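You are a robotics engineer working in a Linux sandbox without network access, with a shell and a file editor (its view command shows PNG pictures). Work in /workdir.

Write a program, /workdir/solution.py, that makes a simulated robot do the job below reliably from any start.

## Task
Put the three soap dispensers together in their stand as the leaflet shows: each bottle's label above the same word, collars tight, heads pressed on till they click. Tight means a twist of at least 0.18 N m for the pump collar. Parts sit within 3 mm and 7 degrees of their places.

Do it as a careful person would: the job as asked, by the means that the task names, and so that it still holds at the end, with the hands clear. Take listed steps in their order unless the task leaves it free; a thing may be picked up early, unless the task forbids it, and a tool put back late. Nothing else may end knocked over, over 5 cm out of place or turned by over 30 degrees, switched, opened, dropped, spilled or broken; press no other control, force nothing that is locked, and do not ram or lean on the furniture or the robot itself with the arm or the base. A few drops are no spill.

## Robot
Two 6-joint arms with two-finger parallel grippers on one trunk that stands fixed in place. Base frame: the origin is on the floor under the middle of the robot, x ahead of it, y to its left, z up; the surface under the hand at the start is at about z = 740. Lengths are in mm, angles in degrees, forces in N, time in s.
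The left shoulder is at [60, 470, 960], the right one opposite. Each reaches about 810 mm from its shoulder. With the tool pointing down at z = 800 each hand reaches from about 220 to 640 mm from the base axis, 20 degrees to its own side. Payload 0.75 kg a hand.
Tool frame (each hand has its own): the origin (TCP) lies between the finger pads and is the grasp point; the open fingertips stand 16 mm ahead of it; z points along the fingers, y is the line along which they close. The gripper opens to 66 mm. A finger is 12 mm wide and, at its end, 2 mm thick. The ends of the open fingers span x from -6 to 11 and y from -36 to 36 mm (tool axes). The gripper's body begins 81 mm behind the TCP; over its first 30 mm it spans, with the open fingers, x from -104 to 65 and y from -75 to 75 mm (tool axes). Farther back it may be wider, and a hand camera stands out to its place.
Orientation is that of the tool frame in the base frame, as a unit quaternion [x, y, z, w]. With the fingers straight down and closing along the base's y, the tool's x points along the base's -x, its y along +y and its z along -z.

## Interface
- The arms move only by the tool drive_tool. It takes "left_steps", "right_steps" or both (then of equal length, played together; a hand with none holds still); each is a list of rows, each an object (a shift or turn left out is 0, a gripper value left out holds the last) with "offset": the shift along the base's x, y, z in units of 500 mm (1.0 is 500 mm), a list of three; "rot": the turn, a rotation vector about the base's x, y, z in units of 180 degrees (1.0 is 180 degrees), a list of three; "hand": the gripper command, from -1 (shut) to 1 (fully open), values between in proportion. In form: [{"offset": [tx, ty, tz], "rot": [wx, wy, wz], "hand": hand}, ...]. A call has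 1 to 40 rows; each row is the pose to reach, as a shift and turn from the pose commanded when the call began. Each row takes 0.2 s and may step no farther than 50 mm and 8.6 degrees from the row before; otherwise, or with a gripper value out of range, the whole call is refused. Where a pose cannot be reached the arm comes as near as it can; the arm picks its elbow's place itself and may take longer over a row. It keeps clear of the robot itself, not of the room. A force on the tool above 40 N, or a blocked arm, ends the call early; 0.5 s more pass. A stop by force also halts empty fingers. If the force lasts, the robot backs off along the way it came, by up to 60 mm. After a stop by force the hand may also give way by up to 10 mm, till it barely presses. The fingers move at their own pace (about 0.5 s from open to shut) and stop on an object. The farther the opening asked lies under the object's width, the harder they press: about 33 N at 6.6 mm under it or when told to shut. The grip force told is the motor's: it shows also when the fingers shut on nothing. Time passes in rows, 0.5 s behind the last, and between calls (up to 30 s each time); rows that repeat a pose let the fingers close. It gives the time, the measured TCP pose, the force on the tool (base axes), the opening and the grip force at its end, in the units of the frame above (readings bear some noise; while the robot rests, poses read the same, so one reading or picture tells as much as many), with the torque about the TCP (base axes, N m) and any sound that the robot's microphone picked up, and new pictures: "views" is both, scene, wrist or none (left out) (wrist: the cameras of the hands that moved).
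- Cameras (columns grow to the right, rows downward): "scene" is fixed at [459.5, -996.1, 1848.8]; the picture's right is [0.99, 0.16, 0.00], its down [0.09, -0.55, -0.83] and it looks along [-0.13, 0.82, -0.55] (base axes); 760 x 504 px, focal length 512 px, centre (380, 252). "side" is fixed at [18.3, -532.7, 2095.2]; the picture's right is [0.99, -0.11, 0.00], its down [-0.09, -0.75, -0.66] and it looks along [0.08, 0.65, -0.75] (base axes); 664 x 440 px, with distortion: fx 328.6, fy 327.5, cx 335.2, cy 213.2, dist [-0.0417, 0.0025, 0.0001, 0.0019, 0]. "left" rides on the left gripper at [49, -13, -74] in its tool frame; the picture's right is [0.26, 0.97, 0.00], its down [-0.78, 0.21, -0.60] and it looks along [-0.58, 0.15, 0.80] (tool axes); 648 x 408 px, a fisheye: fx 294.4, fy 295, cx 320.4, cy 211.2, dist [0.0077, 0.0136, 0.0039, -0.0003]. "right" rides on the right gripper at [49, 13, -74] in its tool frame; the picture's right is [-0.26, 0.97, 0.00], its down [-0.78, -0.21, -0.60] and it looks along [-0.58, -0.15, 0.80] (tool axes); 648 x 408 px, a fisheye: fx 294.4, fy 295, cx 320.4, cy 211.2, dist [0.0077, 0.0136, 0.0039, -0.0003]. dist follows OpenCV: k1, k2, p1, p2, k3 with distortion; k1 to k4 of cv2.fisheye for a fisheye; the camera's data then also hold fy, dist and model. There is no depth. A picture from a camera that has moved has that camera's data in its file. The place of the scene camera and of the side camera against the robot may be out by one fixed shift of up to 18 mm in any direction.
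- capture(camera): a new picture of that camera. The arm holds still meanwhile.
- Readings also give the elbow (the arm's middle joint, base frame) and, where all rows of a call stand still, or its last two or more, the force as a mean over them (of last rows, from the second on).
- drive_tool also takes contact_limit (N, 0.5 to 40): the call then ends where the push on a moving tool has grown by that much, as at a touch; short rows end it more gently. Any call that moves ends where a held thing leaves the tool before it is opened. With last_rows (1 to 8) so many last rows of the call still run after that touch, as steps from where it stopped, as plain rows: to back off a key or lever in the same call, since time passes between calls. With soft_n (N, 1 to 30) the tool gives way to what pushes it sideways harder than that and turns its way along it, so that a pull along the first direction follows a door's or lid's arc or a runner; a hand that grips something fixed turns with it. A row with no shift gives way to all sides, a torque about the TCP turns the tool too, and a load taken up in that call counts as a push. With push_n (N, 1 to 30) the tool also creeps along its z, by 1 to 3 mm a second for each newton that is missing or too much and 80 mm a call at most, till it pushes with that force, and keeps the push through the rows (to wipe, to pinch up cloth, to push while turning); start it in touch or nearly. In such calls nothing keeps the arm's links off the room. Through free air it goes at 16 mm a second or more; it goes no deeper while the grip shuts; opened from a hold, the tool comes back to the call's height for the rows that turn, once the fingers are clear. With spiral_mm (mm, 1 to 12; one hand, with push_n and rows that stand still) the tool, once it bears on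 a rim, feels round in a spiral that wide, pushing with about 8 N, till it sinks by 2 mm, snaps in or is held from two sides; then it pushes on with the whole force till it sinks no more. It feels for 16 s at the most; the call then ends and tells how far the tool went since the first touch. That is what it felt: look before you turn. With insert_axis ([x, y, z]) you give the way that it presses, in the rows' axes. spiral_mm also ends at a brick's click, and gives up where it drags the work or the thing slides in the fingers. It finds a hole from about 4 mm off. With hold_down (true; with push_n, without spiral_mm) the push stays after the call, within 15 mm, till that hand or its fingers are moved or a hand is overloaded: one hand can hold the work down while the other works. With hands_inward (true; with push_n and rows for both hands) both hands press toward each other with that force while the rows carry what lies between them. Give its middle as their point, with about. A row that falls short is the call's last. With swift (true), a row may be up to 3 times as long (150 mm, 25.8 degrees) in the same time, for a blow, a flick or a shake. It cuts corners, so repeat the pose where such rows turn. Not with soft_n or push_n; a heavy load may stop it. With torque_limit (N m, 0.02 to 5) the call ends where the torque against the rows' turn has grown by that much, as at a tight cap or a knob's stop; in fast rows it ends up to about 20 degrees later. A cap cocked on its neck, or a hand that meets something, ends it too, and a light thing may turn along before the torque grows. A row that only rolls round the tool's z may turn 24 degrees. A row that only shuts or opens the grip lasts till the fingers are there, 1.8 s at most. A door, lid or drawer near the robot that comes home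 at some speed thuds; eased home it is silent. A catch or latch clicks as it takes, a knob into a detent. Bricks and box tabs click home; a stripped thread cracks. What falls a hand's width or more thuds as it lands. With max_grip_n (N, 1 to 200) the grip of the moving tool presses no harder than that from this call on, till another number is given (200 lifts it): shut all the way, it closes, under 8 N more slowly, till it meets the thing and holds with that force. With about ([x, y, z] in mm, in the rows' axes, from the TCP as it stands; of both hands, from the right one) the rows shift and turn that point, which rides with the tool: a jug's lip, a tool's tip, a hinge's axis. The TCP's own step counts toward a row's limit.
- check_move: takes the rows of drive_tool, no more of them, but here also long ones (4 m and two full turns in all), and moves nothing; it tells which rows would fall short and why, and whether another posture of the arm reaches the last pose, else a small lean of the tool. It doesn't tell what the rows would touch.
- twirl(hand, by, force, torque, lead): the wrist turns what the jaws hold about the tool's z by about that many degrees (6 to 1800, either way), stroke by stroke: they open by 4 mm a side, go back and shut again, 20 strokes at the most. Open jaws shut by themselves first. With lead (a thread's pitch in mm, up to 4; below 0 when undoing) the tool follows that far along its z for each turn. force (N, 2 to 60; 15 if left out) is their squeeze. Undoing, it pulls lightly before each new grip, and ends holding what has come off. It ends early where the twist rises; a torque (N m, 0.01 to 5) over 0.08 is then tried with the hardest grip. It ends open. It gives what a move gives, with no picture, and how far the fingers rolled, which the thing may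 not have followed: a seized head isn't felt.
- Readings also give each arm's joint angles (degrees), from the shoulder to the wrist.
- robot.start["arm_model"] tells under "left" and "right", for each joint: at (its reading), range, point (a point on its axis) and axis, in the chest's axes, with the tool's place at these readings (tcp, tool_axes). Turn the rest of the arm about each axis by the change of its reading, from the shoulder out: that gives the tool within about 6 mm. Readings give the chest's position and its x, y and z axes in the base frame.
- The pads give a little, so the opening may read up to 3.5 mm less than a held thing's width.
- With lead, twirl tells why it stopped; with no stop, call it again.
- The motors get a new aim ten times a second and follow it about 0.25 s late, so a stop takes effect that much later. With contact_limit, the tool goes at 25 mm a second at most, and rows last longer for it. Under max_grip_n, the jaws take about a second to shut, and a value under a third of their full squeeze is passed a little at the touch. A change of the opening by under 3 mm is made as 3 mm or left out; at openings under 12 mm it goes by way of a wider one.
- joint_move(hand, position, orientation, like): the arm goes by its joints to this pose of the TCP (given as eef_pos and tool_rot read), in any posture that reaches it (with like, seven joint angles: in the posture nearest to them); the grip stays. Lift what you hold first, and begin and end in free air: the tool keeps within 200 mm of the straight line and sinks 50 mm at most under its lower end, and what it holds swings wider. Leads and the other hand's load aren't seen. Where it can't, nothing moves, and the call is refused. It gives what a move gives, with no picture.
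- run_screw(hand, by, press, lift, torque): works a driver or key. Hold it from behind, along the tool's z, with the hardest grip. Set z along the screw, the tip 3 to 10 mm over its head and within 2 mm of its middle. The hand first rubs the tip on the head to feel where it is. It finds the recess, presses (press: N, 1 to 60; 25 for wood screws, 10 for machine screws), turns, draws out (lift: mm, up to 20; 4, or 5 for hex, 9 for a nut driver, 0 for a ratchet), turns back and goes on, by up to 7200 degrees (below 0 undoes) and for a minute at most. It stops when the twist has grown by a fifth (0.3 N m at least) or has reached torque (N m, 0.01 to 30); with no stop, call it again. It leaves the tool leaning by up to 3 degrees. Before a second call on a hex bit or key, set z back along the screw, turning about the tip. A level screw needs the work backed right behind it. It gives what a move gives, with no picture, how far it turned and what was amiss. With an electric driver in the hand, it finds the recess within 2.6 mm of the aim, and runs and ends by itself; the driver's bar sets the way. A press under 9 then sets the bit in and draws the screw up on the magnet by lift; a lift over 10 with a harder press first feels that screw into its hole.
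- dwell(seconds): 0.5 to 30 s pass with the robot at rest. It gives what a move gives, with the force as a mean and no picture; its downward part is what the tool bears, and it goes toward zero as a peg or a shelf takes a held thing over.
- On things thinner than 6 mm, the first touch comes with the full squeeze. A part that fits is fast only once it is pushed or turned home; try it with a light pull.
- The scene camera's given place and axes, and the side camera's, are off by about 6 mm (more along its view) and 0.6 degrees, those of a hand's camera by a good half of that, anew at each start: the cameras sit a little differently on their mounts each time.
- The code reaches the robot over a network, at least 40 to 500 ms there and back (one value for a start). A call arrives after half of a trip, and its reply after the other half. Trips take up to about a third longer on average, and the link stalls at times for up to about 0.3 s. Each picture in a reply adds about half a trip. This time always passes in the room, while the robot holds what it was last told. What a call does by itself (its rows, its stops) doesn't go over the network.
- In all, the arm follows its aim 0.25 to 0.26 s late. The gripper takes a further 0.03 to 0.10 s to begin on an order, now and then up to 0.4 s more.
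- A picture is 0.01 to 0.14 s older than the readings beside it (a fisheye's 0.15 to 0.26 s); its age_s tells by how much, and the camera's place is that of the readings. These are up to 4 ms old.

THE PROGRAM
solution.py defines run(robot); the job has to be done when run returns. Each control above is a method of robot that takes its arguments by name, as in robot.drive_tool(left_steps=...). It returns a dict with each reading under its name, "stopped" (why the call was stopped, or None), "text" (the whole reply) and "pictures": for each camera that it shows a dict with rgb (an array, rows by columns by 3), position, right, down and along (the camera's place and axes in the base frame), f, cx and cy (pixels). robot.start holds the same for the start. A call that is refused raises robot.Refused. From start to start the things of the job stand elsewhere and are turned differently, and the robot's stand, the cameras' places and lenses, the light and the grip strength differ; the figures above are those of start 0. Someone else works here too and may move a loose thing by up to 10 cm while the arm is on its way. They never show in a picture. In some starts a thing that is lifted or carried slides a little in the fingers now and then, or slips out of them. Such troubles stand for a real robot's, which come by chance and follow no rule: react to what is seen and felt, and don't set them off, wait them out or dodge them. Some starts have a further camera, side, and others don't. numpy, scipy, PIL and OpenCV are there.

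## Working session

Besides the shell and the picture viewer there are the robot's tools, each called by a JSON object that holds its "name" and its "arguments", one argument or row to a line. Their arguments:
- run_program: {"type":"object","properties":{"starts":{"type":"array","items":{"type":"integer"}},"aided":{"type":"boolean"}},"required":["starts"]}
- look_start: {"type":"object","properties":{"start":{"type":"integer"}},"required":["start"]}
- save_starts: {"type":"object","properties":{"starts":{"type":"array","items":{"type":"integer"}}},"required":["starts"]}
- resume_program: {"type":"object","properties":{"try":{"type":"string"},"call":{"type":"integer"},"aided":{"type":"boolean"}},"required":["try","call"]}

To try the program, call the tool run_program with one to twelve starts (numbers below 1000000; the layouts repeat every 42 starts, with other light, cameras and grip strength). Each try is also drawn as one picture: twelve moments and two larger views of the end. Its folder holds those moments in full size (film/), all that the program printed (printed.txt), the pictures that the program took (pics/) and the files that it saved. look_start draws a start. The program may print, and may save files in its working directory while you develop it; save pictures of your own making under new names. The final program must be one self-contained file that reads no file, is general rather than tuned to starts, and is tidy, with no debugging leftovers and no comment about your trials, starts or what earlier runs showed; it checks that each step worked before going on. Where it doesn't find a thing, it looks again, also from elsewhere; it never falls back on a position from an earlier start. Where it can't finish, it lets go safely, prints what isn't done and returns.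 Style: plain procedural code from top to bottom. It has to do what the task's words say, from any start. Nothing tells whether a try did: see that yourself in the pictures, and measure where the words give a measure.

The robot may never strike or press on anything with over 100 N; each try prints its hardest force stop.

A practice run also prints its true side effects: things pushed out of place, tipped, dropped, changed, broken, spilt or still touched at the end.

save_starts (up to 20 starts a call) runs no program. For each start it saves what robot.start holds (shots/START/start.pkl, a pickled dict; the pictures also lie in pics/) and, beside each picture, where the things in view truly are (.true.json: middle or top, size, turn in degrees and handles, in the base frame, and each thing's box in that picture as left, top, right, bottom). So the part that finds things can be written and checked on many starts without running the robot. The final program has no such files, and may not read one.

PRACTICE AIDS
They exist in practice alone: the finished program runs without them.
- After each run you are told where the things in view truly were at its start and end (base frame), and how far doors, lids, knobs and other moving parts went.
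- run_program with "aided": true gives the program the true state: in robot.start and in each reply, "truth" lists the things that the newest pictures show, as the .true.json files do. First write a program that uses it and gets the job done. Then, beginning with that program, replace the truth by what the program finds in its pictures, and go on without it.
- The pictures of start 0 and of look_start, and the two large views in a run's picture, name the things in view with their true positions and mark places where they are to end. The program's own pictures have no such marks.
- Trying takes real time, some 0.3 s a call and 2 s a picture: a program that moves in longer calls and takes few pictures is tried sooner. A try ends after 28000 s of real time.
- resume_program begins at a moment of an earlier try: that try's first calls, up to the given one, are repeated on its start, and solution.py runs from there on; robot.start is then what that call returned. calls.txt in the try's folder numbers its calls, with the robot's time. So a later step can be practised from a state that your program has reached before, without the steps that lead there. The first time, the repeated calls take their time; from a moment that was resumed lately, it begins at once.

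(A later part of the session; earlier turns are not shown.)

```bash
cd /workdir; cat src/g_find.py
```

```text
# ---------------------------------------------------------------- finding things by their colours

# Logarithms of red over green, of blue over green and of brightness, all against the board's wood.
PALETTE = {'wood': (0, 0, -.1), 'table': (-.29, .35, 0), 'grey': (-.11, .2, -.2), 'black': (-.08, .17, -1.2),
           'brown': (.17, -.06, -.85), 'red': (.62, .07, -.9), 'blue': (-.5, .66, -.55), 'green': (-.58, -.3, -.3),
           'orange': (.43, -.6, -.4)}
COLOURS = ('blue', 'green', 'orange')
SMALL = ('seal', 'pump', 'collar', 'spring', 'head')
CELL = 2.5
AREA = np.stack(np.meshgrid(np.arange(170, 760, CELL), np.arange(-680, 860, CELL), [0.], indexing='ij'), -1)[:, :, 0]


def learn_wood(views):
    """The wood's colour in each hand's camera."""
    middle = box_points((340, 460), (-200, 450), (752, 752), step=8)
    for hand in HANDS:
        seen = [(view, project(view, middle)) for view in views if view['hand'] == hand]
        S['wood'][hand] = np.median(np.vstack([sample(view['rgb'], pixels[None])[0][is_clear(view, pixels)]
                                               for view, pixels in seen]), 0)


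def colour_map(view):
    """For each pixel, the nearest colour's place in the palette."""
    if 'colours' not in view:
        soft = cv2.GaussianBlur(view['rgb'].astype(np.float32), (0, 0), .8)
        logs = np.log((soft + 8) / (S['wood'][view['hand']] + 8)) @ [[1, 0, 0], [-1, -1, .2], [0, 1, 0]]
        palette = np.array(list(PALETTE.values())) * [1, 1, .2]
        view['colours'] = (logs @ palette.T - (palette ** 2).sum(1) / 2).argmax(2).astype(np.uint8)
    return view['colours']


def coloured(places, names):
    return np.isin(places, [list(PALETTE).index(name) for name in names])


def paint(image, thing, view, corner=(0, 0)):
    for piece in thing['pieces']:
        pixels = (project(view, on_thing(thing, piece)) - corner) * 4
        cv2.fillConvexPoly(image, cv2.convexHull(pixels.round().astype(np.int32)), 1, shift=2)
    return image


def open_map(view, known):
    """The colours where neither the fingers nor known things are in the way, and -1 elsewhere."""
    hidden = np.zeros(view['rgb'].shape[:2], np.uint8)
    for thing in known:
        if (on_thing(thing, thing['skin']) - view['eye']).dot(view['axes'][:, 2]).min() > -20:
            paint(hidden, thing, view)
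    return np.where(clear_map(view) > cv2.dilate(hidden, np.ones((5, 5))), colour_map(view).astype(np.int8), -1)


def votes(views, points, known=()):
    """For each colour, the share of the pictures that show it at these points; near ones count most."""
    flat = points.reshape(-1, 3).astype(np.float32)
    tally = np.zeros((len(PALETTE) + 1, len(flat)), np.float32)
    for view in views:
        weight = (62500 / np.maximum(((flat - view['eye'].astype(np.float32)) ** 2).sum(1), 62500)) ** 1.5
        near = np.flatnonzero(weight > .08)
        tally[pixel_values(open_map(view, known), project(view, flat[near])), near] += weight[near]
    return dict(zip(PALETTE, (tally[:-1] / (tally[:-1].sum(0) + .15)).reshape(-1, *points.shape[:-1])))


def find_box(merit, half, yaws, level):
    """Place and axes of the rectangle that has the most merit inside it and the least around it."""
    size, best = max(merit.shape) + 100, (-np.inf,)
    for yaw in yaws:
        to_map = cv2.getRotationMatrix2D((size / 2, size / 2), yaw, 1)
        to_map[:, 2] += (np.array(merit.shape[::-1]) - size) / 2
        turned = cv2.warpAffine(merit.astype(np.float32), to_map, (size, size), flags=cv2.WARP_INVERSE_MAP + 1)
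        inner, outer = (cv2.boxFilter(turned, -1, [int(h / CELL + rim) * 2 + 1 for h in half[::-1]], normalize=False)
                        for rim in (0, 4))
        _, most, _, place = cv2.minMaxLoc(2 * inner - outer)
        if most > best[0]:
            best = most, AREA[0, 0] + [*(to_map @ [*place, 1])[::-1] * CELL, level], rot_z(yaw)
    return best[1:]


def best_views(views, point, known=(), count=5):
    """The nearest pictures that show a point."""
    def remoteness(view):
        sight = np.linspace(point, view['eye'], 40)[2:]
        hidden = not is_clear(view, project(view, point)) or from_things(sight, known) < 0
        return norm(view['eye'] - point) + 1000 * hidden
    ranked = sorted((remoteness(view), k) for k, view in enumerate(views))
    return [views[k] for far, k in ranked[:count] if far < 700]


def find_board(views):
    """The board, and the part of the area that the table takes up."""
    seen = votes(views, AREA + 748 * UP)
    p, R = find_box(seen['wood'] - .5, SHAPES['board']['blocks'][0][1][:2], np.arange(-8, 8.1, .5), 752)
    S['board'] = fit(new_thing('board', p, R), views, [3, 3, 3, 0, 0, .3])
    table = ndimage.binary_opening(seen['table'] > .6, iterations=2) & (inside_board(AREA) > -350)
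    corners = cv2.convexHull(np.argwhere(table | (inside_board(AREA) > -20))[:, ::-1].astype(np.int32))
    S['table'] = ndimage.binary_erosion(cv2.fillConvexPoly(np.zeros(table.shape), corners, 1), iterations=2)


def find_leaflets(views, matches):
    """The leaning plane on which most of the features behind the board lie."""
    first, second, rays_a, rays_b = matches
    eyes, axes = np.array([view['eye'] for view in views]), np.array([view['axes'] for view in views])
    a, b = np.einsum('nij,nj->ni', axes[first], rays_a), np.einsum('nij,nj->ni', axes[second], rays_b)
    base, normal = eyes[second] - eyes[first], np.cross(a, b)
    points = eyes[first] + a * ((np.cross(base, b) * normal).sum(1) / (norm(normal) ** 2 + 1e-9))[:, None]
    points = points[(norm(normal) > .15) & (abs((unit(normal) * base).sum(1)) < 2) & (points[:, 2] > 770)]
    back = on_thing(S['board'], [175, 0, -BOARD_THICKNESS])
    planes = [(back + [offset, 0, 0], rot_z(yaw) @ rot_y(-60) @ UP)
              for offset in range(10, 110, 2) for yaw in np.arange(-6, 6.1, .5)]
    S['leaflets'] = max(planes, key=lambda plane: np.exp(-((points - plane[0]) @ plane[1] / 3) ** 2).sum())
    S['table'] &= from_leaflets(AREA + back[2] * UP) > 3


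def over_table(points):
    return pixel_values(S['table'], ((points - AREA[0, 0]) / CELL)[..., 1::-1])


def find_stand(views, known):
    """The stand, with its x axis toward the words, and the colour of each pocket's word."""
    level = S['board']['p'][2]
    seen = votes(views, AREA + (level + 18) * UP, known)
    merit = (seen['grey'] + seen['black'] - .3) * S['table']
    stand = new_thing('stand', *find_box(merit, (40, 135), range(-90, 90, 2), level))
    stand = fit(stand, best_views(views, middle_of(stand), known, 7), [4, 4, 1.5, 0, 0, 1.5], known)
    tags = np.array([box_points((32, 35), (k * PITCH - 15, k * PITCH + 15), (34, 34), step=3) for k in (-1, 0, 1)])
    sides = []
    for turned in (stand, dict(stand, R=stand['R'] @ rot_z(180))):
        seen = votes(views, on_thing(turned, tags), known)
        sides += [dict(turned, colours=order, words=np.mean([seen[name][k].mean() for k, name in enumerate(order)]))
                  for order in itertools.permutations(COLOURS)]
    stand = max(sides, key=lambda side: side['words'])
    return [stand] if stand['score'] > .35 and stand['words'] > .15 else []


def find_rack(views, known):
    level = S['board']['p'][2]
    merit = (votes(views, AREA + (level + 4) * UP, known)['brown'] - .3) * (inside_board(AREA) > -25)
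    rack = new_thing('rack', *find_box(merit, (45, 95), range(-90, 90, 2), level))
    rack = fit(rack, best_views(views, middle_of(rack), known, 7), [5, 4, 1, 0, 0, 2], known)
    return [rack] if rack['score'] > .25 else []


def find_racked_pumps(views, known):
    pumps = []
    for rack in of_kind('rack', known):
        for hole in on_thing(rack, [[0, -55, 86], [0, 0, 86], [0, 55, 86]]):
            if all(norm(pump['p'] - hole) > 20 for pump in of_kind('pump', known)):
                pumps.append(fit(new_thing('pump', hole, np.eye(3)), best_views(views, hole + 15 * UP),
                                 [2.5, 2.5, 1.5, 0, 0, 0], known))
    return [pump for pump in pumps if pump['score'] > .4][:3 - len(of_kind('pump', known))]


def at_rest(thing, spot, R):
    """A copy of a thing, turned so and resting on the ground with its middle over a spot."""
    thing = dict(thing, R=R, p=spot - R @ thing['middle'])
    skin = on_thing(thing, thing['skin'])
    return dict(thing, p=thing['p'] + (ground_under(skin, -3) - skin[:, 2]).max() * UP)


def overlap(thing, windows):
    """How well a thing's silhouette matches the patches of its colour, from 0 to 1."""
    both, either = 0, 1
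    for view, corner, shown, open_ in windows:
        drawn = (paint(np.zeros(shown.shape, np.uint8), thing, view, corner) > 0) & open_
        both, either = both + (drawn & shown).sum(), either + (drawn | shown).sum()
    return both / either


def windows_round(middle, radius, views, known, names):
    """In each picture, the filled patches of some colours about a place. Grey ones count only before the table."""
    windows = []
    for view in views:
        scale = 294 / norm(view['eye'] - middle)
        low, high = (np.maximum(project(view, middle) + side * scale * radius, 0).astype(int) for side in (-1, 1))
        places = open_map(view, known)[low[1]:high[1], low[0]:high[0]]
        if min(places.shape) > 4:
            open_ = places >= 0
            if 'grey' in names:
                rays = to_rays(view, np.indices(places.shape)[::-1].transpose(1, 2, 0) + low) @ view['axes'].T
                drop = view['eye'][2] - S['board']['p'][2] + BOARD_THICKNESS
                open_ &= over_table(view['eye'] + rays * drop / np.maximum(-rays[..., 2:], .01))
            shown = (coloured(places, names) & open_).astype(np.uint8)
            for way, size in ((cv2.MORPH_CLOSE, 3 * scale), (cv2.MORPH_OPEN, 2 * scale)):
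                shown = cv2.morphologyEx(shown, way, np.ones([int(size / 2) * 2 + 3] * 2))
                shown = ndimage.binary_fill_holes(shown).astype(np.uint8)
            windows.append((view, low, (shown > 0) & open_, open_))
    return windows


def match_silhouette(thing, spot, tilt, windows):
    """Resting poses near a spot, leaning by about so much, whose silhouettes match: one for either way round."""
    spins = {'bottle': range(0, 90, 18), 'head': range(0, 360, 24)}.get(thing['kind'], [0])
    lean, random = bool(tilt % 180), np.random.default_rng(0)
    guesses = [at_rest(thing, spot, rot_z(yaw) @ rot_y(tilt) @ rot_z(spin))
               for yaw in range(0, 360 if lean else 1, 20) for spin in spins[::1 + 2 * lean]]
    poses = []
    for _ in range(1 + lean):
        best = max((dict(guess, match=overlap(guess, windows)) for guess in guesses), key=lambda guess: guess['match'])
        for size in np.geomspace(.3, .03, 110 if lean else 40):
            turn = rot(random.normal(0, 70 * size, 3) * [lean, lean, 1])
            guess = at_rest(thing, middle_of(best) + random.normal(0, size * thing['radius'] / 2, 3), turn @ best['R'])
            guess['match'] = overlap(guess, windows)
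            best = max(best, guess, key=lambda pose: pose['match'])
        poses.append(dict(best, spread=[2.5, 2.5, 1.5 + lean, 5 * lean, 5 * lean, 4]))
        axis, middle = best['R'][:, 2], middle_of(best)
        guesses = [at_rest(thing, middle + shift * axis, rot(180 * about) @ best['R'])
                   for shift in np.linspace(-.3, .3, 5) * thing['radius'] for about in (UP, best['R'][:, 0])]
    return poses


def match_edges(thing, spot, tilt, views):
    """The same by outlines, for things whose colour doesn't mark them off. A leaning head rests on its spout."""
    head, lean = thing['kind'] == 'head', bool(tilt % 180)
    slant, turn = (9 if tilt % 90 else 5 * head * lean), 12 * (head or lean)
    poses = [fit(at_rest(thing, spot, rot_z(yaw) @ rot_y(tilt) @ rot_z(spin)), views[:2],
                 [5, 5, 1 + slant / 3, slant, slant, turn], rounds=3)
             for yaw in range(0, 360 if turn else 1, 30 if head else 45) for spin in ((76, -76) if head and lean else [0])]
    return [dict(pose, match=pose['score'], spread=[2, 2, 1.5, slant / 2, slant / 2, turn / 2.4])
            for pose in sorted(poses, key=lambda pose: -pose['score'])[:2]]


def likeliest(groups):
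    poses = sorted(itertools.chain(*groups), key=lambda pose: -pose['match'])
    return [pose for pose in poses[:5] if pose['match'] > max(.2, poses[0]['match'] - .15)]


def darkness(thing, views):
    """The share of black in a thing's silhouette."""
    places = [colour_map(view)[paint(np.zeros_like(clear_map(view)), thing, view) & clear_map(view) > 0] for view in views]
    return coloured(np.concatenate([[0], *places]), ['black']).mean()


def find_pose(kinds, spot, views, known, names, tilts):
    """Of some kinds of thing, leaning by one of the tilts, what best explains the pictures at a spot."""
    big = 'bottle' in kinds
    middle = spot + (ground_under(spot) + (40 if big else 9)) * UP
    views, best = best_views(views, middle, known), {'merit': 0, 'score': 0}
    windows = windows_round(middle, 85 if big else 60 if 'pump' in kinds else 32, views, known, names)
    dark = darkness(at_rest(new_thing('spring', spot, np.eye(3)), spot, np.eye(3)), views)
    for kind in kinds:
        if not big and (dark < .1 if kind == 'head' else dark > .5):
            continue
        thing, guesses = new_thing(kind, spot, np.eye(3)), []
        leans = [tilt for tilt in tilts if kind != 'spring' or tilt <= 90]
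        if kind not in ('collar', 'spring') or len(tilts) < 3:
            guesses += likeliest([match_silhouette(thing, spot, tilt, windows) for tilt in leans])
        if kind in ('collar', 'spring', 'head') and len(tilts) > 2:
            guesses += likeliest([match_edges(thing, spot, tilt, views) for tilt in leans])
        if kind in ('collar', 'spring', 'seal'):
            guesses.append(dict(at_rest(thing, spot, np.eye(3)), spread=[4, 4, 1.5, 0, 0, 0]))
        for guess in guesses:
            guess = fit(guess, views, guess['spread'], known)
            covered = overlap(guess, windows)
            guess['merit'] = guess['score'] + .2 * covered - .04 * (guess['spread'][3] > 0) - .1 * (big and tilt_of(guess['R']) > 110)
            if guess['count'] > 40 and covered > .06 and (big or (darkness(guess, views) > .3) == (kind == 'head')):
                best = max(best, guess, key=lambda pose: pose['merit'])
    return best


def peaks(merit, blur, least, count):
    smooth = cv2.GaussianBlur(merit, (0, 0), blur / CELL)
    tops = (smooth == ndimage.maximum_filter(smooth, int(4 * blur / CELL) + 1)) & (smooth > least)
    order = np.argsort(-smooth[tops])[:count]
    return AREA[tops][order], smooth[tops][order]


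def read_label(bottle, views):
    """Add what pictures show of the four faces, and turn the bottle's x axis to the likeliest label."""
    patch, frame = box_points((25, 25), (-13, 13), (42, 70), step=5), box_points((25, 25), (-13, 13), (14, 26), step=5)
    evidence = np.array(bottle.get('label', np.zeros(4)))
    for face in range(4):
        turned = dict(bottle, R=bottle['R'] @ rot_z(90 * face))
        for view in views:
            facing = unit(view['eye'] - on_thing(turned, [25, 0, 55])) @ turned['R'][:, 0]
            if facing > .15:
                inner, outer = (pixel_values(open_map(view, ()), project(view, on_thing(turned, points)))
                                for points in (patch, frame))
                white = coloured(inner, ('grey', 'table', 'wood')).mean() * coloured(outer, [bottle['colour']]).mean()
                evidence[face] += facing * (white ** 2 - coloured(inner, [bottle['colour']]).mean() ** 2)
    face = evidence.argmax()
    bottle.update(R=bottle['R'] @ rot_z(90 * face), label=np.roll(evidence, -face))


def label_known(bottle):
    return bottle['label'][0] - bottle['label'][1:].max() > .15


def bottle_spots(views, known):
    """For each missing bottle, where its colour shows most."""
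    level = S['board']['p'][2]
    wanted = [colour for colour in COLOURS if all(thing.get('colour') != colour for thing in known)]
    seen = [votes(views, AREA + (level + height) * UP, known) for height in (12, 35, 60) if wanted]
    in_front = from_leaflets(AREA + (level + 60) * UP) > 0
    return [(spot, colour) for colour in wanted
            for spot in peaks(np.mean([layer[colour] ** 3 for layer in seen], 0) * in_front, 15, .1, 1)[0]]


def small_spots(views, known):
    """Where small parts may lie, the plainest first, with their colours and kinds. Long streaks don't count."""
    inside, level, spots = inside_board(AREA), S['board']['p'][2], []
    high, low = (votes(views, AREA + (level + height) * UP, known) for height in (7, -5))
    high['grey'] += high['table'] * (inside > 8)
    high['red'] *= 1.5
    in_view = ndimage.binary_dilation(S['table'], iterations=5) & (S['table'] | (from_leaflets(AREA + (level - 12) * UP) < 6))
    for names, kinds in ((('red',), ['seal']), (('black',), ['head', 'collar']), (('grey', 'black'), ['collar', 'spring', 'pump'])):
        merit = np.maximum(sum(high[name] for name in names) * (inside > -12), sum(low[name] for name in names) * (inside < 3))
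        streaks = np.maximum(ndimage.median_filter(merit, (1, 41)), ndimage.median_filter(merit, (61, 1)))
        merit = (merit ** 2 - streaks ** 2) * in_view
        spots += [(height, spot, names + ('table',) * int('grey' in names and inside_board(spot) > 35), kinds)
                  for spot, height in zip(*peaks(merit, 5.5, .05, 5 * len(kinds)))]
    return sorted(spots, key=lambda spot: -spot[0])
```

```bash
cd /workdir; cat src/h_search.py
```

```text
# ---------------------------------------------------------------- looking round

# Places, yaws and tilts of the left and the right tool from which their cameras take in the whole table.
SURVEY = [((330, 230, 1000, -10, -5), (330, -160, 1000, 10, -5)), ((320, 430, 1000, 0, -5), (320, 0, 1000, 0, -5)),
          ((340, 620, 1000, 15, 0), (430, -50, 990, 85, 5)), ((520, 660, 990, -60, 0), (480, -150, 990, 5, 10)),
          ((500, 520, 990, 85, -5), (480, -250, 990, 80, 0)), ((500, 420, 990, 0, 0), (470, -350, 990, 20, 0)),
          ((490, 300, 990, 80, 0), (330, -400, 1000, 0, -5)), ((480, 200, 990, -15, 10), (450, -280, 990, -75, 0)),
          ((430, 130, 990, -85, 0), (380, -330, 960, 30, 25)), ((330, 60, 1000, -10, 0), (400, -330, 960, -20, 20))]
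# The nearest point, in tool axes, that the hand camera is aimed at, and the way to farther ones.
NEAR_SIGHT, FARTHER = np.array([-33., 0., 50.]), np.array([-.55, 0, .83])
# Scores of an outline that shows plainly, and of the faintest that is still believed.
PLAIN = {'bottle': .52, 'seal': .55, 'pump': .5, 'collar': .54, 'spring': .42, 'head': .56, 'stand': .5, 'rack': .3}
FAINT = {'bottle': .4, 'seal': .44, 'pump': .36, 'collar': .42, 'spring': .35, 'head': .44, 'stand': .42, 'rack': .2}


def survey():
    """Pictures of the whole table, each time from somewhat different poses."""
    views, turn = [], (0, -20, 20)[S['surveys'] % 3]
    for pair in SURVEY:
        goals = {hand: joints_for(hand, np.array(place[:3]), tool_frame(place[3] + turn, place[4]), np.zeros(3))
                 for hand, place in zip(HANDS, pair)}
        if all(q is not None for q in goals.values()) and swing(goals, gap=66, views='wrist')['whole']:
            views += S['view'].values()
            for hand in HANDS:
                trim_aim(hand, goals[hand])
    S['surveys'] += 1
    return views


def look_round(point, count, far=0, shunned=()):
    """Pictures of a point from ways that differ from each other and from the shunned ones."""
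    options, views, shunned, things = [], [], list(shunned), standing_things()
    lowest = 25 if len(of_kind('bottle')) == 3 else 125
    for hand, more, tilt, yaw in itertools.product(HANDS, (0, 40, 100), (0, -20, 20, 40), range(-180, 180, 30)):
        R, aim = tool_frame(yaw, tilt), NEAR_SIGHT + (far + more) * FARTHER
        q = joints_for(hand, point, R, aim, 4)
        if q is not None:
            options.append((hand, q, more, R @ (S['mount'][hand][0] - aim)))

    def cost(option):
        hand, q, more, sight = option
        likeness = max([unit(sight) @ way for way in shunned] + [.4])
        return more / 100 + abs(q - S['q'][hand]).max() / 300 + 3 * likeness + .3 * is_parked(hand)
    for _ in range(count):
        for hand, q, _, sight in sorted(options, key=cost):
            above, beside = clearance(hand, q, 66, things)
            line = np.linspace(point + unit(sight) * (35 + far / 2), point + sight, 20)
            if above > lowest and beside > 15 and from_things(line, things) > 0:
                travel(hand, q, gap=66, views='wrist')
                views.append(S['view'][hand])
                shunned.append(unit(sight))
                break
    return views


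def forget(thing):
    S['things'][:] = [other for other in S['things'] if other is not thing]


def lose(thing, why):
    """Give up what is known of a thing's place, so that it is looked for next."""
    forget(thing)
    S['lost'].append(middle_of(thing))
    raise Trouble('the %s %s' % (thing['kind'], why))


def square_up(thing):
    """Tell a pose so that the planned grips fit it: upright if nearly so, else with a round thing's y axis level."""
    middle, axis = middle_of(thing), thing['R'][:, 2]
    if thing['kind'] == 'spring':
        axis = axis * np.sign(axis @ (unit(shoulder(nearer_hand(middle)) - middle) + 2 * UP))
    if axis[2] > .99:
        thing['R'] = rot_z(heading(thing['R'][:, 0]))
    elif thing['kind'] not in GRIP_YAWS:
        thing['R'] = rot_z(heading(axis)) @ rot_y(np.degrees(np.arccos(np.clip(axis[2], -1, 1))))
    thing['p'] = middle - thing['R'] @ thing['middle']
    return thing


def add_bottle(spot, colour, views):
    fixed = of_kind('stand') + of_kind('rack')
    bottle = find_pose(['bottle'], spot, views, fixed, [colour], [0])
    if bottle['score'] < PLAIN['bottle']:
        bottle = find_pose(['bottle'], spot, views, fixed, [colour], [0, 20, 45, 90])
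    if bottle['score'] > .2:
        bottle.update(colour=colour, checked=bottle['score'] > PLAIN['bottle'] and not is_tilted(bottle))
        read_label(square_up(bottle), views)
        S['things'].append(bottle)


def is_taken(spot):
    middle = spot * [1, 1, 0] + (ground_under(spot) + 8) * UP
    return from_things(middle[None], S['things']) < 4 or any(norm((middle_of(thing) - spot)[:2]) < 15 for thing in S['things'])


def missing(kinds):
    return [kind for kind in kinds if len(of_kind(kind)) < 3]


def credit(part, scores):
    """How far a part's score lies over one of these; less where the fingers have found nothing before."""
    if 'kind' not in part:
        return -1
    return part['score'] - scores[part['kind']] - .03 * min(3, sum(norm(middle_of(part) - place) < 20 for place in S['empty']))


def add_small_parts(views):
    """First those that plainly stand on the board, then others after a closer look, and faint ones last."""
    things, doubtful, faint = S['things'], [], []
    for height, spot, names, kinds in small_spots(views, things):
        if missing(kinds) and not is_taken(spot):
            part = find_pose(missing(kinds[:2]), spot, views, things, names, [0, 180])
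            if credit(part, PLAIN) > 0 and not is_tilted(part) and inside_board(part['p']) > 0:
                things.append(square_up(part))
            else:
                doubtful.append((height + part['merit'], spot, names, kinds))
    doubtful = sorted([spot for spot in doubtful if missing(spot[3])], key=lambda spot: -spot[0])
    for _, spot, names, kinds in doubtful:
        if missing(kinds) and not is_taken(spot) and len(faint) < 2 + S['surveys']:
            seen = views + look_round(spot + (ground_under(spot) + 8) * UP, 2)
            part = find_pose(missing(kinds), spot, seen, things, names, [0, 180])
            if credit(part, PLAIN) < .05:
                part = find_pose(missing(kinds), spot, seen, things, names, range(0, 181, 30))
            (things if credit(part, PLAIN) > -.02 else faint).append(square_up(part) if 'kind' in part else part)
    for part in sorted(faint, key=lambda part: -credit(part, FAINT)):
        if credit(part, FAINT) > .02 and missing([part['kind']]) and not is_taken(middle_of(part)):
            things.append(part)


def find_on_seats(views):
    """A collar or a spring that seemed to have left its seat may be there after all."""
    for stack, part in S['unseated']:
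        if part['kind'] in missing(['collar', 'spring']) and len(stack) == STEPS.index(part['kind']):
            seen = fit(part, views, [2, 2, 1.5, 0, 0, 0], S['things'])
            if credit(seen, PLAIN) > .03:
                S['things'].append(seen)
                stack.append(seen)


def search(views):
    """Add to the known things those that the pictures show."""
    things = S['things']
    find_on_seats(views)
    for spot, colour in bottle_spots(views, things):
        add_bottle(spot, colour, views)
    for kind, finder in (('stand', find_stand), ('rack', find_rack)):
        things += [] if of_kind(kind) else finder(views, things)
    things += find_racked_pumps(views, things)
    for bottle in [bottle for bottle in of_kind('bottle') if not bottle['checked']]:
        closer = look_round(middle_of(bottle), 2, 60)
        forget(bottle)
        add_bottle(middle_of(bottle) * [1, 1, 0], bottle['colour'], views + closer)
    for bottle in of_kind('bottle'):
        bottle['checked'] = True
    if missing(SMALL):
        add_small_parts(views)


def all_known():
    return not missing(STEPS) and of_kind('stand') and of_kind('rack')


def look_again():
    """Round the place where something went missing, else over the whole table; afresh if nothing is where it was."""
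    afresh = S['misses'] > 2
    if S['lost'] and not afresh:
        search(look_round(S['lost'].pop() * [1, 1, 0] + S['board']['p'][2] * UP, 3, 130))
        return
    for hand in HANDS:
        park(hand)
    views = survey()
    if afresh:
        placed = [*itertools.chain(*S['stacks'])] + of_kind('stand') * any(S['stacks'])
        S.update(things=placed, lost=[], misses=0)
        find_board(views)
        find_leaflets(views, matched_rays(views))
    search(views)


def look_for_label(bottle):
    for _ in range(3):
        if not label_known(bottle):
            blank = [bottle['R'] @ rot_z(90 * face)[:, 0] for face in range(4) if bottle['label'][face] < -.1]
            read_label(bottle, look_round(on_thing(bottle, [0, 0, 55]), 1, 70, blank + [UP]))


def prepare(robot):
    """Calibrate the arms and cameras on a first survey, and find the board and the leaflets."""
    S.update(robot=robot, q={}, aim={}, trims={}, mount={}, view={}, wood={}, held=dict.fromkeys(HANDS), snaps=0, surveys=0,
             troubles=0, misses=0, things=[], stacks=[[], [], []], lost=[], doubt=[], empty=[], failed=[], unseated=[],
             rack_home=None)
    for name, size in (('offset', 6), ('shift', 3), ('lean', 3)):
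        S[name] = {hand: np.zeros(size) for hand in HANDS}
    take(robot.start)
    for hand in HANDS:
        guess_aim(hand)
    views = list(S['view'].values()) + survey()
    matches = matched_rays(views)
    calibrate(views, matches)
    learn_wood(views)
    find_board(views)
    find_leaflets(views, matches)
    return views
```

```bash
cd /workdir; cat src/i_handle.py
```

```text
# ---------------------------------------------------------------- picking up and putting down

def keep_hold(thing, p, R):
    thing['hold'] = {'p': R.T @ (thing['p'] - p), 'R': R.T @ thing['R']}


def follow_tool(thing, p, R):
    thing['p'], thing['R'] = p + R @ thing['hold']['p'], R @ thing['hold']['R']


def is_gripping(hand, width):
    return width - 5 < opening(hand) < width + 2.5


def back_off(hand, height=38):
    """Straight up with the fingers as they are; then they open wide for a picture."""
    goal, R = place_of(hand) + height * UP, pose(hand)[1]
    if line_path(hand, goal, R, TIP, 15):
        unhindered(slide(hand, goal, R, speed=15, gap=66, late=True, views='wrist'))
    else:
        rise(hand, gap=66, late=True, views='wrist')


def grip_place(thing, R):
    p = on_thing(thing, thing['contact'])
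    return p + raised(thing, p, R) * UP


def fit_anew(thing, views, spread, covers):
    """As fit. The cap of an upright head matches whichever way its spout is thought to point, so all ways are tried."""
    seen = fit(thing, views, spread, covers)
    if thing['kind'] != 'head' or is_tilted(seen):
        return seen
    ways = [fit(dict(seen, R=seen['R'] @ rot_z(yaw)), views, np.zeros(6), covers, 0) for yaw in range(0, 360, 4)]
    scores = np.array([way['score'] for way in ways])
    peaks = np.argsort(-scores * (scores >= ndimage.maximum_filter1d(scores, 3, mode='wrap')))[:5]
    best = max((fit(ways[k], views, [1.2, 1.2, 1, 0, 0, 2.5], covers) for k in peaks), key=lambda way: way['score'])
    return best if best['score'] > seen['score'] + .03 else seen


def pick(thing, plan):
    thing.update(plan['pinch'])
    hand, kind, point, askew = plan['hand'], thing['kind'], contact_on_tool(thing), is_askew(thing)
    R, tilted = thing['R'] @ plan['grip'], is_tilted(thing)
    travel(hand, joints_for(hand, grip_place(thing, R) + 45 * approach(thing, R), R, point), gap=66, views='wrist')
    spread = [2, 2, .7, 2.5 * tilted, 2.5 * tilted, 2 * (kind in GRIP_YAWS)]
    seen = fit_anew(thing, [S['view'][hand]], spread, standing_things([thing]))
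    if seen['score'] < FAINT[kind]:
        S['empty'].append(middle_of(thing))
        S['misses'] += 1
        lose(thing, 'is no longer where it was')
    S['misses'], turn = 0, norm(rotvec(seen['R'] @ thing['R'].T))
    thing.update(seen, source={'p': seen['p'], 'R': seen['R']}, askew=askew, spare=None, returns=0)
    if turn > 12 and not tilted:
        raise Trouble('the %s is turned otherwise than was thought' % kind)
    R = R if askew and kind != 'bottle' else thing['R'] @ plan['grip']
    p = grip_place(thing, R)
    unhindered(slide(hand, p + (2 if kind == 'seal' else 1) * UP, R, point, 15, gap=thing['gap']))
    settle(hand, p, R, point, 1.5, 1 if kind == 'seal' else 2)
    hold_still(hand, 0, max_grip_n=min(GRIPS[kind][3], 15 if askew and kind != 'bottle' else 200))
    if not (is_gripping(hand, thing['width']) or askew and 5 < opening(hand) < thing['gap'] - 3):
        S['empty'] += [middle_of(thing)] if opening(hand) < 3 else []
        hold_still(hand, max(opening(hand), thing['gap']))
        back_off(hand)
        lose(thing, 'did not come between the fingers')
    keep_hold(thing, *pose(hand))
    thing['hold']['p'][1] -= on_thing(thing['hold'], thing['contact'])[1]
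    S['held'][hand] = thing
    if kind == 'pump' and not tilted:
        unhindered(slide(hand, place_of(hand, point) + 85 * UP, pose(hand)[1], point, 20))


def look_at_load(hand):
    """Measure in the newest picture how the held thing sits between the fingers."""
    thing, view = S['held'][hand], S['view'][hand]
    kind, axes = thing['kind'], view['tool'][1]
    follow_tool(thing, *view['tool'])
    held = dict(thing, pivot=thing['contact'])
    seen = fit(held, [view], [1.5, .5, .7, .5, .5 if kind == 'seal' else 1.5, 1], axes=axes)
    if seen['score'] < PLAIN[kind] + .04 or thing['askew']:
        for spread in ([3, .7, 2.5, 1.5, 6, 1.5], [4, .7, 3, 3, 14, 3]):
            slipped = fit(held, [view], spread, axes=axes)
            seen = slipped if slipped['score'] > seen['score'] + .05 else seen
    if seen['count'] > 15:
        if seen['score'] < FAINT[kind] - .04:
            raise Trouble('the %s does not show between the fingers as it should' % kind)
        thing.update(p=seen['p'], R=seen['R'])
        keep_hold(thing, *view['tool'])


def carry_to(hand, p, R, level=0., speed=10, within=0.):
    """Bring the held thing to a pose; its point at that level counts. Returns how much too high it stays."""
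    hold = S['held'][hand]['hold']
    point, p, R = on_thing(hold, level * UP), p + level * R[:, 2], R @ hold['R'].T
    unhindered(slide(hand, p, R, point, speed))
    if within and place_of(hand, point)[2] - p[2] < 5:
        settle(hand, p, R, point, within, 1.8, 4)
    return place_of(hand, point)[2] - p[2]


def let_go(hand):
    thing = S['held'][hand]
    hold_still(hand, max(thing['width'], opening(hand)) + (9 if thing['kind'] == 'bottle' or thing['askew'] else 4.5))
    S['held'][hand] = None
    back_off(hand)


def set_down(hand, p, R, height=45):
    """Put the held thing on the ground, or back into the rack, and see how it has come to rest."""
    thing = S['held'][hand]
    kind, hold = thing['kind'], thing['hold']
    over = joints_for(hand, p + height * UP, R @ hold['R'].T, hold['p'], -6)
    travel(hand, over, views='wrist')
    if height > 45:
        carry_to(hand, p + 78 * UP, R, -73, within=2)
    elif not thing['returns']:
        look_at_load(hand)
        R = forward(hand, over + S['offset'][hand])[1] @ thing['hold']['R'] if tilt_of(R) > 3 else R
        R = R if joints_for(hand, p, R @ thing['hold']['R'].T, thing['hold']['p']) is not None else thing['R']
        p = at_rest(thing, p + R @ thing['middle'], R)['p']
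    carry_to(hand, p + 2 * UP, R, speed=8)
    let_go(hand)
    resting = dict(thing, p=p, R=R)
    if height == 45 and tilt_of(R) < 40:
        resting = at_rest(thing, middle_of(resting), rot(unit(np.cross(R[:, 2], UP)) * tilt_of(R)) @ R)
    far = 2.5 + thing['radius'] * np.radians(tilt_of(R)) / 2
    spread = [far, far, .7, 0, 0, 3 * (kind in GRIP_YAWS)]
    thing.update(fit_anew(resting, [S['view'][hand]], spread, standing_things([thing])))
    if thing['score'] < (PLAIN if thing['askew'] else FAINT)[kind] or is_tilted(thing):
        forget(thing)
        S['lost'].append(middle_of(thing))
    square_up(thing)


def relay(thing, plan):
    pick(thing, plan)
    thing['spare'] = plan
    set_down(plan['hand'], plan['p'], plan['R'])


def put_back(hand):
    """After trouble: find out whether the hand still holds its thing, and if so put it where it can stay."""
    thing = S['held'][hand]
    hold_still(hand)
    follow_tool(thing, *pose(hand))
    if opening(hand) < 6 or thing['returns'] > 3:
        let_go(hand)
        lose(thing, 'has left the hand')
    place = thing['spare'] or thing['source']
    thing['returns'] += 1
    set_down(hand, place['p'], place['R'], 88 if thing['kind'] == 'pump' and not is_tilted(place) else 45)


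def riders_of(rack):
    return [pump for pump in of_kind('pump') if distance(rack['shape'], in_thing(rack, pump['p'])) < 8]


def move_rack(goals):
    """Carry the pumps' rack to the handiest of some goals (cost, place), if that can be done."""
    rack = of_kind('rack')[0]
    riders = riders_of(rack)

    def places(held, grip):
        return [(cost, p + held['contact'], rack['R'] @ grip) for cost, p in goals]
    plan = plan_transfer(rack, planned_grips, places, standing_things([rack]), standing_things([rack, *riders]), 45)
    if plan['cost'] == np.inf:
        return False
    for pump in riders:
        forget(pump)
    S['lost'] += [plan['p']] if riders else []
    S['rack_home'] = rack['p'] if S['rack_home'] is None else S['rack_home']
    relay(rack, plan)
    return True


def set_rack_aside(part):
    """If a part could be taken but for the rack, move that to a level, free place out of the arm's way."""
    rack, goals = of_kind('rack')[0], []
    others = standing_things([part, rack, *riders_of(rack)])
    plan = plan_relay(part, others)
    plan = plan_retrieval(part, others) if plan['cost'] == np.inf else plan
    if plan['cost'] == np.inf:
        return False
    held, hand, R = dict(part, **plan['pinch']), plan['hand'], part['R'] @ plan['grip']
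    arm = [arm_balls(hand, joints_for(hand, grip_place(held, R) + away * approach(held, R), R, contact_on_tool(held), -9), 66)
           for away in (0, 45)]
    taken = np.vstack([on_thing(thing, thing['skin']) for thing in others + [part]])
    for shift in box_points((-280, 0), (-450, 450), (0, 0), step=20)[::2]:
        ghost = dict(rack, p=(rack['p'] + shift) * [1, 1, 0] + ground_under(rack['p'] + shift) * UP)
        skin = on_thing(ghost, ghost['skin'])
        level = inside_board(skin).min() > -10 or inside_board(skin).max() < -15 and over_table(skin).all()
        room = min((distance(ghost['shape'], in_thing(ghost, points)) - radius).min() for points, radius in arm)
        if level and room > 12 and distance(ghost['shape'], in_thing(ghost, taken) * [1, 1, 0]).min() > 15:
            goals.append((norm(shift) / 10 + max(0, 35 - room), ghost['p']))
    return move_rack(goals)


def return_rack():
    if S['rack_home'] is not None:
        if not of_kind('rack'):
            look_again()
        if any(norm(rack['p'] - S['rack_home']) > 20 for rack in of_kind('rack')) and not move_rack([(0, S['rack_home'])]):
            raise Trouble('the rack cannot be put back')


# ---------------------------------------------------------------- fitting the parts

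STEPS = ('bottle', 'seal', 'pump', 'collar', 'spring', 'head')
# A part's seat over the origin of the one before it, how high over its seat it is measured, and the room it needs.
SEATS = {'bottle': (12, 38, 70), 'seal': (100.6, 21, 42), 'pump': (9, 88, 95), 'collar': (-11.6, 58, 70),
         'spring': (18, 40, 50), 'head': (33.5, 25, 45)}
# The way down: heights over the seat, the level on the part that has to be in line there, and within how many mm.
STAGES = {'bottle': [(26, 0, .9), (2, 0, 0)], 'seal': [(9.5, 0, .7), (3.2, 0, 0)],
          'pump': [(78, -73, 2.5), (29, -25, .8), (2, -25, 0)], 'collar': [(32, 15, 1.5), (21.5, 15, .6), (7, 15, 0)],
          'spring': [(28, 0, 1.2), (18, 0, .8), (3, 0, 0)], 'head': [(13, 0, .7), (5, 0, 0)]}


def seat_in(pocket):
    """Where the next part of a dispenser goes."""
    stack = S['stacks'][pocket]
    below = stack[3] if len(stack) == 5 else stack[-1] if stack else None
    foot = on_thing(of_kind('stand')[0], [0, (pocket - 1) * PITCH, 0]) if below is None else below['p']
    return foot + SEATS[STEPS[len(stack)]][0] * UP


def plan_fitting(thing, pocket, others):
    stand, seat = of_kind('stand')[0], seat_in(pocket)
    spins = [0] if thing['kind'] in GRIP_YAWS else SPINS

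    def places(held, grip):
        return [(0, seat + held['contact'], stand['R'] @ rot_z(spin) @ grip) for spin in spins if tilt_of(-grip) < 60]
    return plan_transfer(thing, planned_grips, places, others, apart_from(seat, others), SEATS[thing['kind']][2], 260)


def viewing_posture(hand, seat, R):
    """Over the seat, and so far aside that the camera sees it past the held part."""
    thing = S['held'][hand]
    hold, tool = thing['hold'], R @ thing['hold']['R'].T
    over = seat + SEATS[thing['kind']][1] * UP
    eye, sight = over + tool @ (S['mount'][hand][0] - hold['p']), tool @ rot_y(-10) @ UP
    target = seat + (10 if thing['kind'] in ('collar', 'seal') else 0) * UP
    back = unit(tool[:, 0] * [1, 1, 0])
    aside = (target - eye - sight * (target - eye)[2] / sight[2]) @ back
    aside = -26 if thing['kind'] == 'bottle' else np.clip(aside, -45, 45)
    for share in (1, .6, .3):
        q = joints_for(hand, over + share * aside * back, tool, hold['p'])
        if q is not None and clearance(hand, q, opening(hand), standing_things())[1] > 6:
            return q
    return joints_for(hand, over, tool, hold['p'], -6)


def look_at_seat(hand, pocket):
    """Measure in the newest picture where the part is that takes the held one."""
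    stack = S['stacks'][pocket]
    below = stack[min(len(stack), 4) - 1] if stack else of_kind('stand')[0]
    covers = [thing for thing in S['things'] if thing is not below]
    spin = .4 * (below['kind'] in ('stand', 'bottle'))
    seen = fit(below, [S['view'][hand]], [1.8, 1.8, 1.2, 0, 0, spin], covers)
    if seen['count'] > 20:
        if seen['score'] < FAINT[below['kind']]:
            S['doubt'].append(pocket)
            raise Trouble('the %s does not show where it was' % below['kind'])
        below.update(seen)


def press_home(hand, snaps):
    hold = S['held'][hand]['hold']
    for force in (12, 16, 22, 28):
        if S['snaps'] == snaps:
            bear_down(hand, force, on_thing(hold, 16 * UP), 1)


def lower_onto(hand, seat, R):
    """Down the stages; where the part catches, up again and a little aside. Returns whether it went all the way."""
    stages = STAGES[S['held'][hand]['kind']]
    for aside in ((0, 0), (1.2, 0), (-1.2, 0), (0, 1.2), (0, -1.2)):
        goal = seat + R @ [*aside, 0]
        if all(carry_to(hand, goal + height * UP, R, level, 10 if within else 6, within) < 5.5
               for height, level, within in stages):
            return True
        carry_to(hand, goal + stages[0][0] * UP, R)
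        hold_still(hand, views='wrist')
        look_at_load(hand)
    return False


def inspect(part, stack, views):
    """Whether a part sits on its seat. Its pose is updated either way; one that doesn't show at all is lost."""
    kind, covers = part['kind'], [thing for thing in S['things'] if thing is not part]
    spin, depth = 2 * (kind in GRIP_YAWS), 1 if kind == 'spring' else 2.5
    for last in (False, True):
        views = views + (look_round(middle_of(part) + 8 * UP, 2, 10 + 50 * (kind == 'bottle')) if last or not views else [])
        level = fit_anew(part, views, [1.8, 1.8, depth, 0, 0, 2 * spin], covers)
        free = level
        for size in (1.5, 3):
            seen = fit(part, views, [size, size, 2 * size, 4 * size, 4 * size, spin], covers)
            # An outline that is mostly hidden matches too easily.
            seen['score'] -= .25 * max(0, 1 - seen['count'] / max(level['count'], 1))
            free = seen if seen['score'] > free['score'] else free
        astray = tilt_of(free['R']) > 6 or norm(free['p'] - part['p']) > 5
        if level['score'] > max(FAINT[kind], free['score'] - .05 if astray else 0) and level['p'][2] < part['p'][2] + 4:
            if last or level['score'] > PLAIN[kind]:
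                part.update(level)
                return True
    if part['clicked']:
        return True
    S['unseated'].append((stack, dict(stack.pop())))
    part.update(free)
    if square_up(part)['score'] < FAINT[kind]:
        lose(part, 'is not on its seat')
    return False


def spout_error(head):
    return rotvec(head['R'] @ of_kind('stand')[0]['R'].T)[2]


def points_astray(stack):
    return len(stack) == len(STEPS) and abs(spout_error(stack[-1])) > min(3.5 + stack[-1]['turns'], 6)


def aim_spout(stack):
    """Take a head that is on, and turn it till its spout points the stand's way."""
    head, stand, others = stack[-1], of_kind('stand')[0], standing_things([stack[-1]])

    def places(held, grip):
        return [(0, head['p'] + held['contact'], stand['R'] @ grip)]
    plan = plan_transfer(head, planned_grips, places, others, apart_from(head['p'], others), 45)
    if plan['cost'] == np.inf:
        raise Trouble('no arm can turn the head')
    head.update(plan['pinch'], turns=head['turns'] + 1)
    hand, point, R = plan['hand'], contact_on_tool(head), head['R'] @ plan['grip']
    travel(hand, joints_for(hand, grip_place(head, R) + 45 * UP, R, point), gap=66, views='wrist')
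    seen = fit_anew(head, [S['view'][hand]], [2, 2, 1, 0, 0, 2], others)
    if seen['score'] > FAINT['head']:
        head.update(seen)
    unhindered(slide(hand, grip_place(head, R), R, point, 12, gap=head['gap']))
    settle(hand, grip_place(head, R), R, point, 1, 2, 3)
    hold_still(hand, 0, max_grip_n=10)
    path = line_path(hand, place_of(hand, point), rot_z(-spout_error(head)) @ pose(hand)[1], point, 2)
    if path and is_gripping(hand, head['width']):
        drive({hand: path + path[-1:]})
        head['R'] = stand['R']
    hold_still(hand, head['gap'], firm=0)
    back_off(hand)
    inspect(head, stack, [S['view'][hand]])


def fit_part(thing, pocket, plan):
    hand, kind, stack = plan['hand'], thing['kind'], S['stacks'][pocket]
    pick(thing, plan)
    travel(hand, viewing_posture(hand, seat_in(pocket), plan['R']), views='wrist')
    look_at_load(hand)
    look_at_seat(hand, pocket)
    seat, snaps = seat_in(pocket), S['snaps']
    R = rot_z(heading(plan['R'][:, 0])) if kind not in GRIP_YAWS else of_kind('stand')[0]['R']
    carry_to(hand, seat + SEATS[kind][1] * UP, R, speed=12)
    if not lower_onto(hand, seat, R):
        raise Trouble('the %s does not go onto its seat' % kind)
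    if kind == 'head':
        press_home(hand, snaps)
    thing.update(p=seat + {'collar': 6, 'head': .5}.get(kind, 0) * UP, R=R, turned=0, tight=False, turns=0,
                 clicked=kind == 'head' and S['snaps'] > snaps)
    stack.append(thing)
    let_go(hand)
    if not inspect(thing, stack, [S['view'][hand]]):
        raise Trouble('the %s sits askew' % kind)
    if kind == 'head' and not thing['clicked']:
        stack.pop()
        raise Trouble('the head did not click')


def install(kind):
    """Fit one more part of a kind, the hardest first; or move it to where that is easier."""
    parts = loose_parts(kind)
    pockets = [k for k, stack in enumerate(S['stacks']) if len(stack) == STEPS.index(kind)]
    shares = [list(enumerate(order)) for order in itertools.permutations(pockets, len(parts))]
    if kind == 'bottle':
        shares = [[(k, of_kind('stand')[0]['colours'].index(bottle['colour'])) for k, bottle in enumerate(parts)]]
        for bottle in parts:
            if not is_tilted(bottle):
                look_for_label(bottle)
    plans = {}
    for k, pocket in set(itertools.chain(*shares)):
        ready = (kind == 'pump' or not is_tilted(parts[k])) and (kind != 'bottle' or label_known(parts[k]))
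        plans[k, pocket] = plan_fitting(parts[k], pocket, standing_things([parts[k]])) if ready else {'cost': np.inf}
    share = min(shares, key=lambda pairs: sum(min(plans[pair]['cost'], 130) for pair in pairs))
    for k, pocket in sorted(share, key=lambda pair: -plans[pair]['cost']):
        part, plan = parts[k], plans[k, pocket]
        if plan['cost'] > 85 and (kind != 'pump' or plan['cost'] == np.inf):
            detour = plan_relay(part, standing_things([part]), lambda moved, others: plan_fitting(moved, pocket, others))
            if detour['cost'] < 2 * plan['cost'] - 40:
                return relay(part, detour)
        if plan['cost'] < np.inf:
            return fit_part(part, pocket, plan)
    for part in parts:
        plan = plan_retrieval(part, standing_things([part]))
        if plan['cost'] < np.inf:
            return relay(part, plan)
    rack = of_kind('rack')[0]
    shut_in = [part for part in parts if 0 < distance(rack['shape'], in_thing(rack, middle_of(part))) < 110]
    if not (shut_in and kind != 'pump' and set_rack_aside(shut_in[0])):
        lose(parts[S['troubles'] % len(parts)], 'is out of reach')


def loose_parts(kind):
    return [thing for thing in of_kind(kind) if not any(is_among(thing, stack) for stack in S['stacks'])]


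# ---------------------------------------------------------------- tightening a collar

# A collar is run down with a light grip by this many degrees. Then it is drawn up to the higher of these twists (N m);
# the lower one will do if the fingers slip.
RUN_DOWN, TIGHT, TIGHT_ENOUGH = 690, .26, .2
THREAD = 3 / 360
FINGER_ENDS = np.array([0, 0, 16.])


def twist_felt(hand):
    return -np.dot(S['reply'][hand + '_wrist_torque'], pose(hand)[1][:, 2])


def turn_collar(hand, collar, angle, step, **options):
    before = S['q'][hand][5]
    reply = roll(hand, angle, step, **options)
    collar['turned'] += SIDE[hand] * (S['q'][hand][5] - before)
    return reply['stopped']


def draw_tight(hand, collar):
    """Turn slowly till the twist rises, and then bit by bit till it is enough or falls again."""
    turn_collar(hand, collar, 6, 1.6)
    friction = np.clip(twist_felt(hand), 0, .1)
    most = twist_felt(hand) - friction
    if most < .1 and not turn_collar(hand, collar, 70, 2, torque_limit=.2):
        return False
    for _ in range(6):
        if most > TIGHT or not is_gripping(hand, GRIPS['collar'][0]):
            break
        turn_collar(hand, collar, 2, 1.1)
        if most > max(TIGHT_ENOUGH, twist_felt(hand) - friction + .03):
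            break
        most = max(most, twist_felt(hand) - friction)
    return most > TIGHT_ENOUGH


def collar_rim(stack):
    """Where the fingers' ends go on a collar, which sinks as it is turned."""
    return np.r_[stack[3]['p'][:2], stack[0]['p'][2] + 106.5 - min(6, THREAD * stack[3]['turned'])]


def upright(hand):
    return tool_frame(heading(-pose(hand)[1][:, 0]))


def look_at_collar(hand, stack):
    """Measure a collar from above. Where its bottle has jammed aslant in the pocket, that is drawn upright first."""
    collar, covers = stack[3], standing_things([stack[3]])
    for _ in range(3):
        near, far = (fit(dict(collar, p=collar_rim(stack) - 2.5 * UP), [S['view'][hand]], spread, covers)
                     for spread in ([2.5, 2.5, 1.5, 0, 0, 0], [9, 9, 2, 4, 4, 0]))
        seen = far if far['score'] > near['score'] + .08 else near
        if seen['score'] < FAINT['collar'] or norm((seen['p'] - collar['p'])[:2]) < 5.5:
            break
        unhindered(slide(hand, np.r_[seen['p'][:2], collar_rim(stack)[2]], upright(hand), FINGER_ENDS, 12, gap=54))
        hold_still(hand, 0, max_grip_n=8)
        slide(hand, collar_rim(stack), upright(hand), FINGER_ENDS, 3)
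        hold_still(hand, 54, firm=0)
        back_off(hand)
    if near['score'] < FAINT['collar']:
        S['doubt'].append([other is stack for other in S['stacks']].index(True))
        raise Trouble('the collar does not show where it was')
    collar.update(near)


def tighten(stack):
    collar = stack[3]
    hand = nearer_hand(collar['p'])
    over = joints_for(hand, collar_rim(stack) + 38 * UP, tool_frame(heading(collar['p'] - shoulder(hand))), FINGER_ENDS, -5)
    travel(hand, None if over is None else np.r_[over[:5], 0], gap=66, views='wrist')
    look_at_collar(hand, stack)
    unhindered(slide(hand, collar_rim(stack), upright(hand), FINGER_ENDS, 12, gap=54))
    for _ in range(12):
        light = min(232, RUN_DOWN - collar['turned'])
        firm = light < 25
        roll(hand, -SIDE[hand] * S['q'][hand][5] - (25 if firm else light / 2))
        settle(hand, collar_rim(stack), upright(hand), FINGER_ENDS + [2.5 * firm, 0, 0], 1, 2.5, 3)
        hold_still(hand, 0, max_grip_n=200 if firm else 15)
        if is_gripping(hand, GRIPS['collar'][0]):
            if firm:
                collar['tight'] = draw_tight(hand, collar)
            elif turn_collar(hand, collar, light, 22, torque_limit=.15):
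                collar['turned'] = max(collar['turned'], RUN_DOWN - 232)
        gripping = is_gripping(hand, GRIPS['collar'][0])
        hold_still(hand, 54, firm=0)
        if collar['tight'] or not gripping:
            break
    roll(hand, -SIDE[hand] * S['q'][hand][5])
    back_off(hand)
    look_at_collar(hand, stack)
    if not collar['tight']:
        raise Trouble('the collar has not come tight')
```

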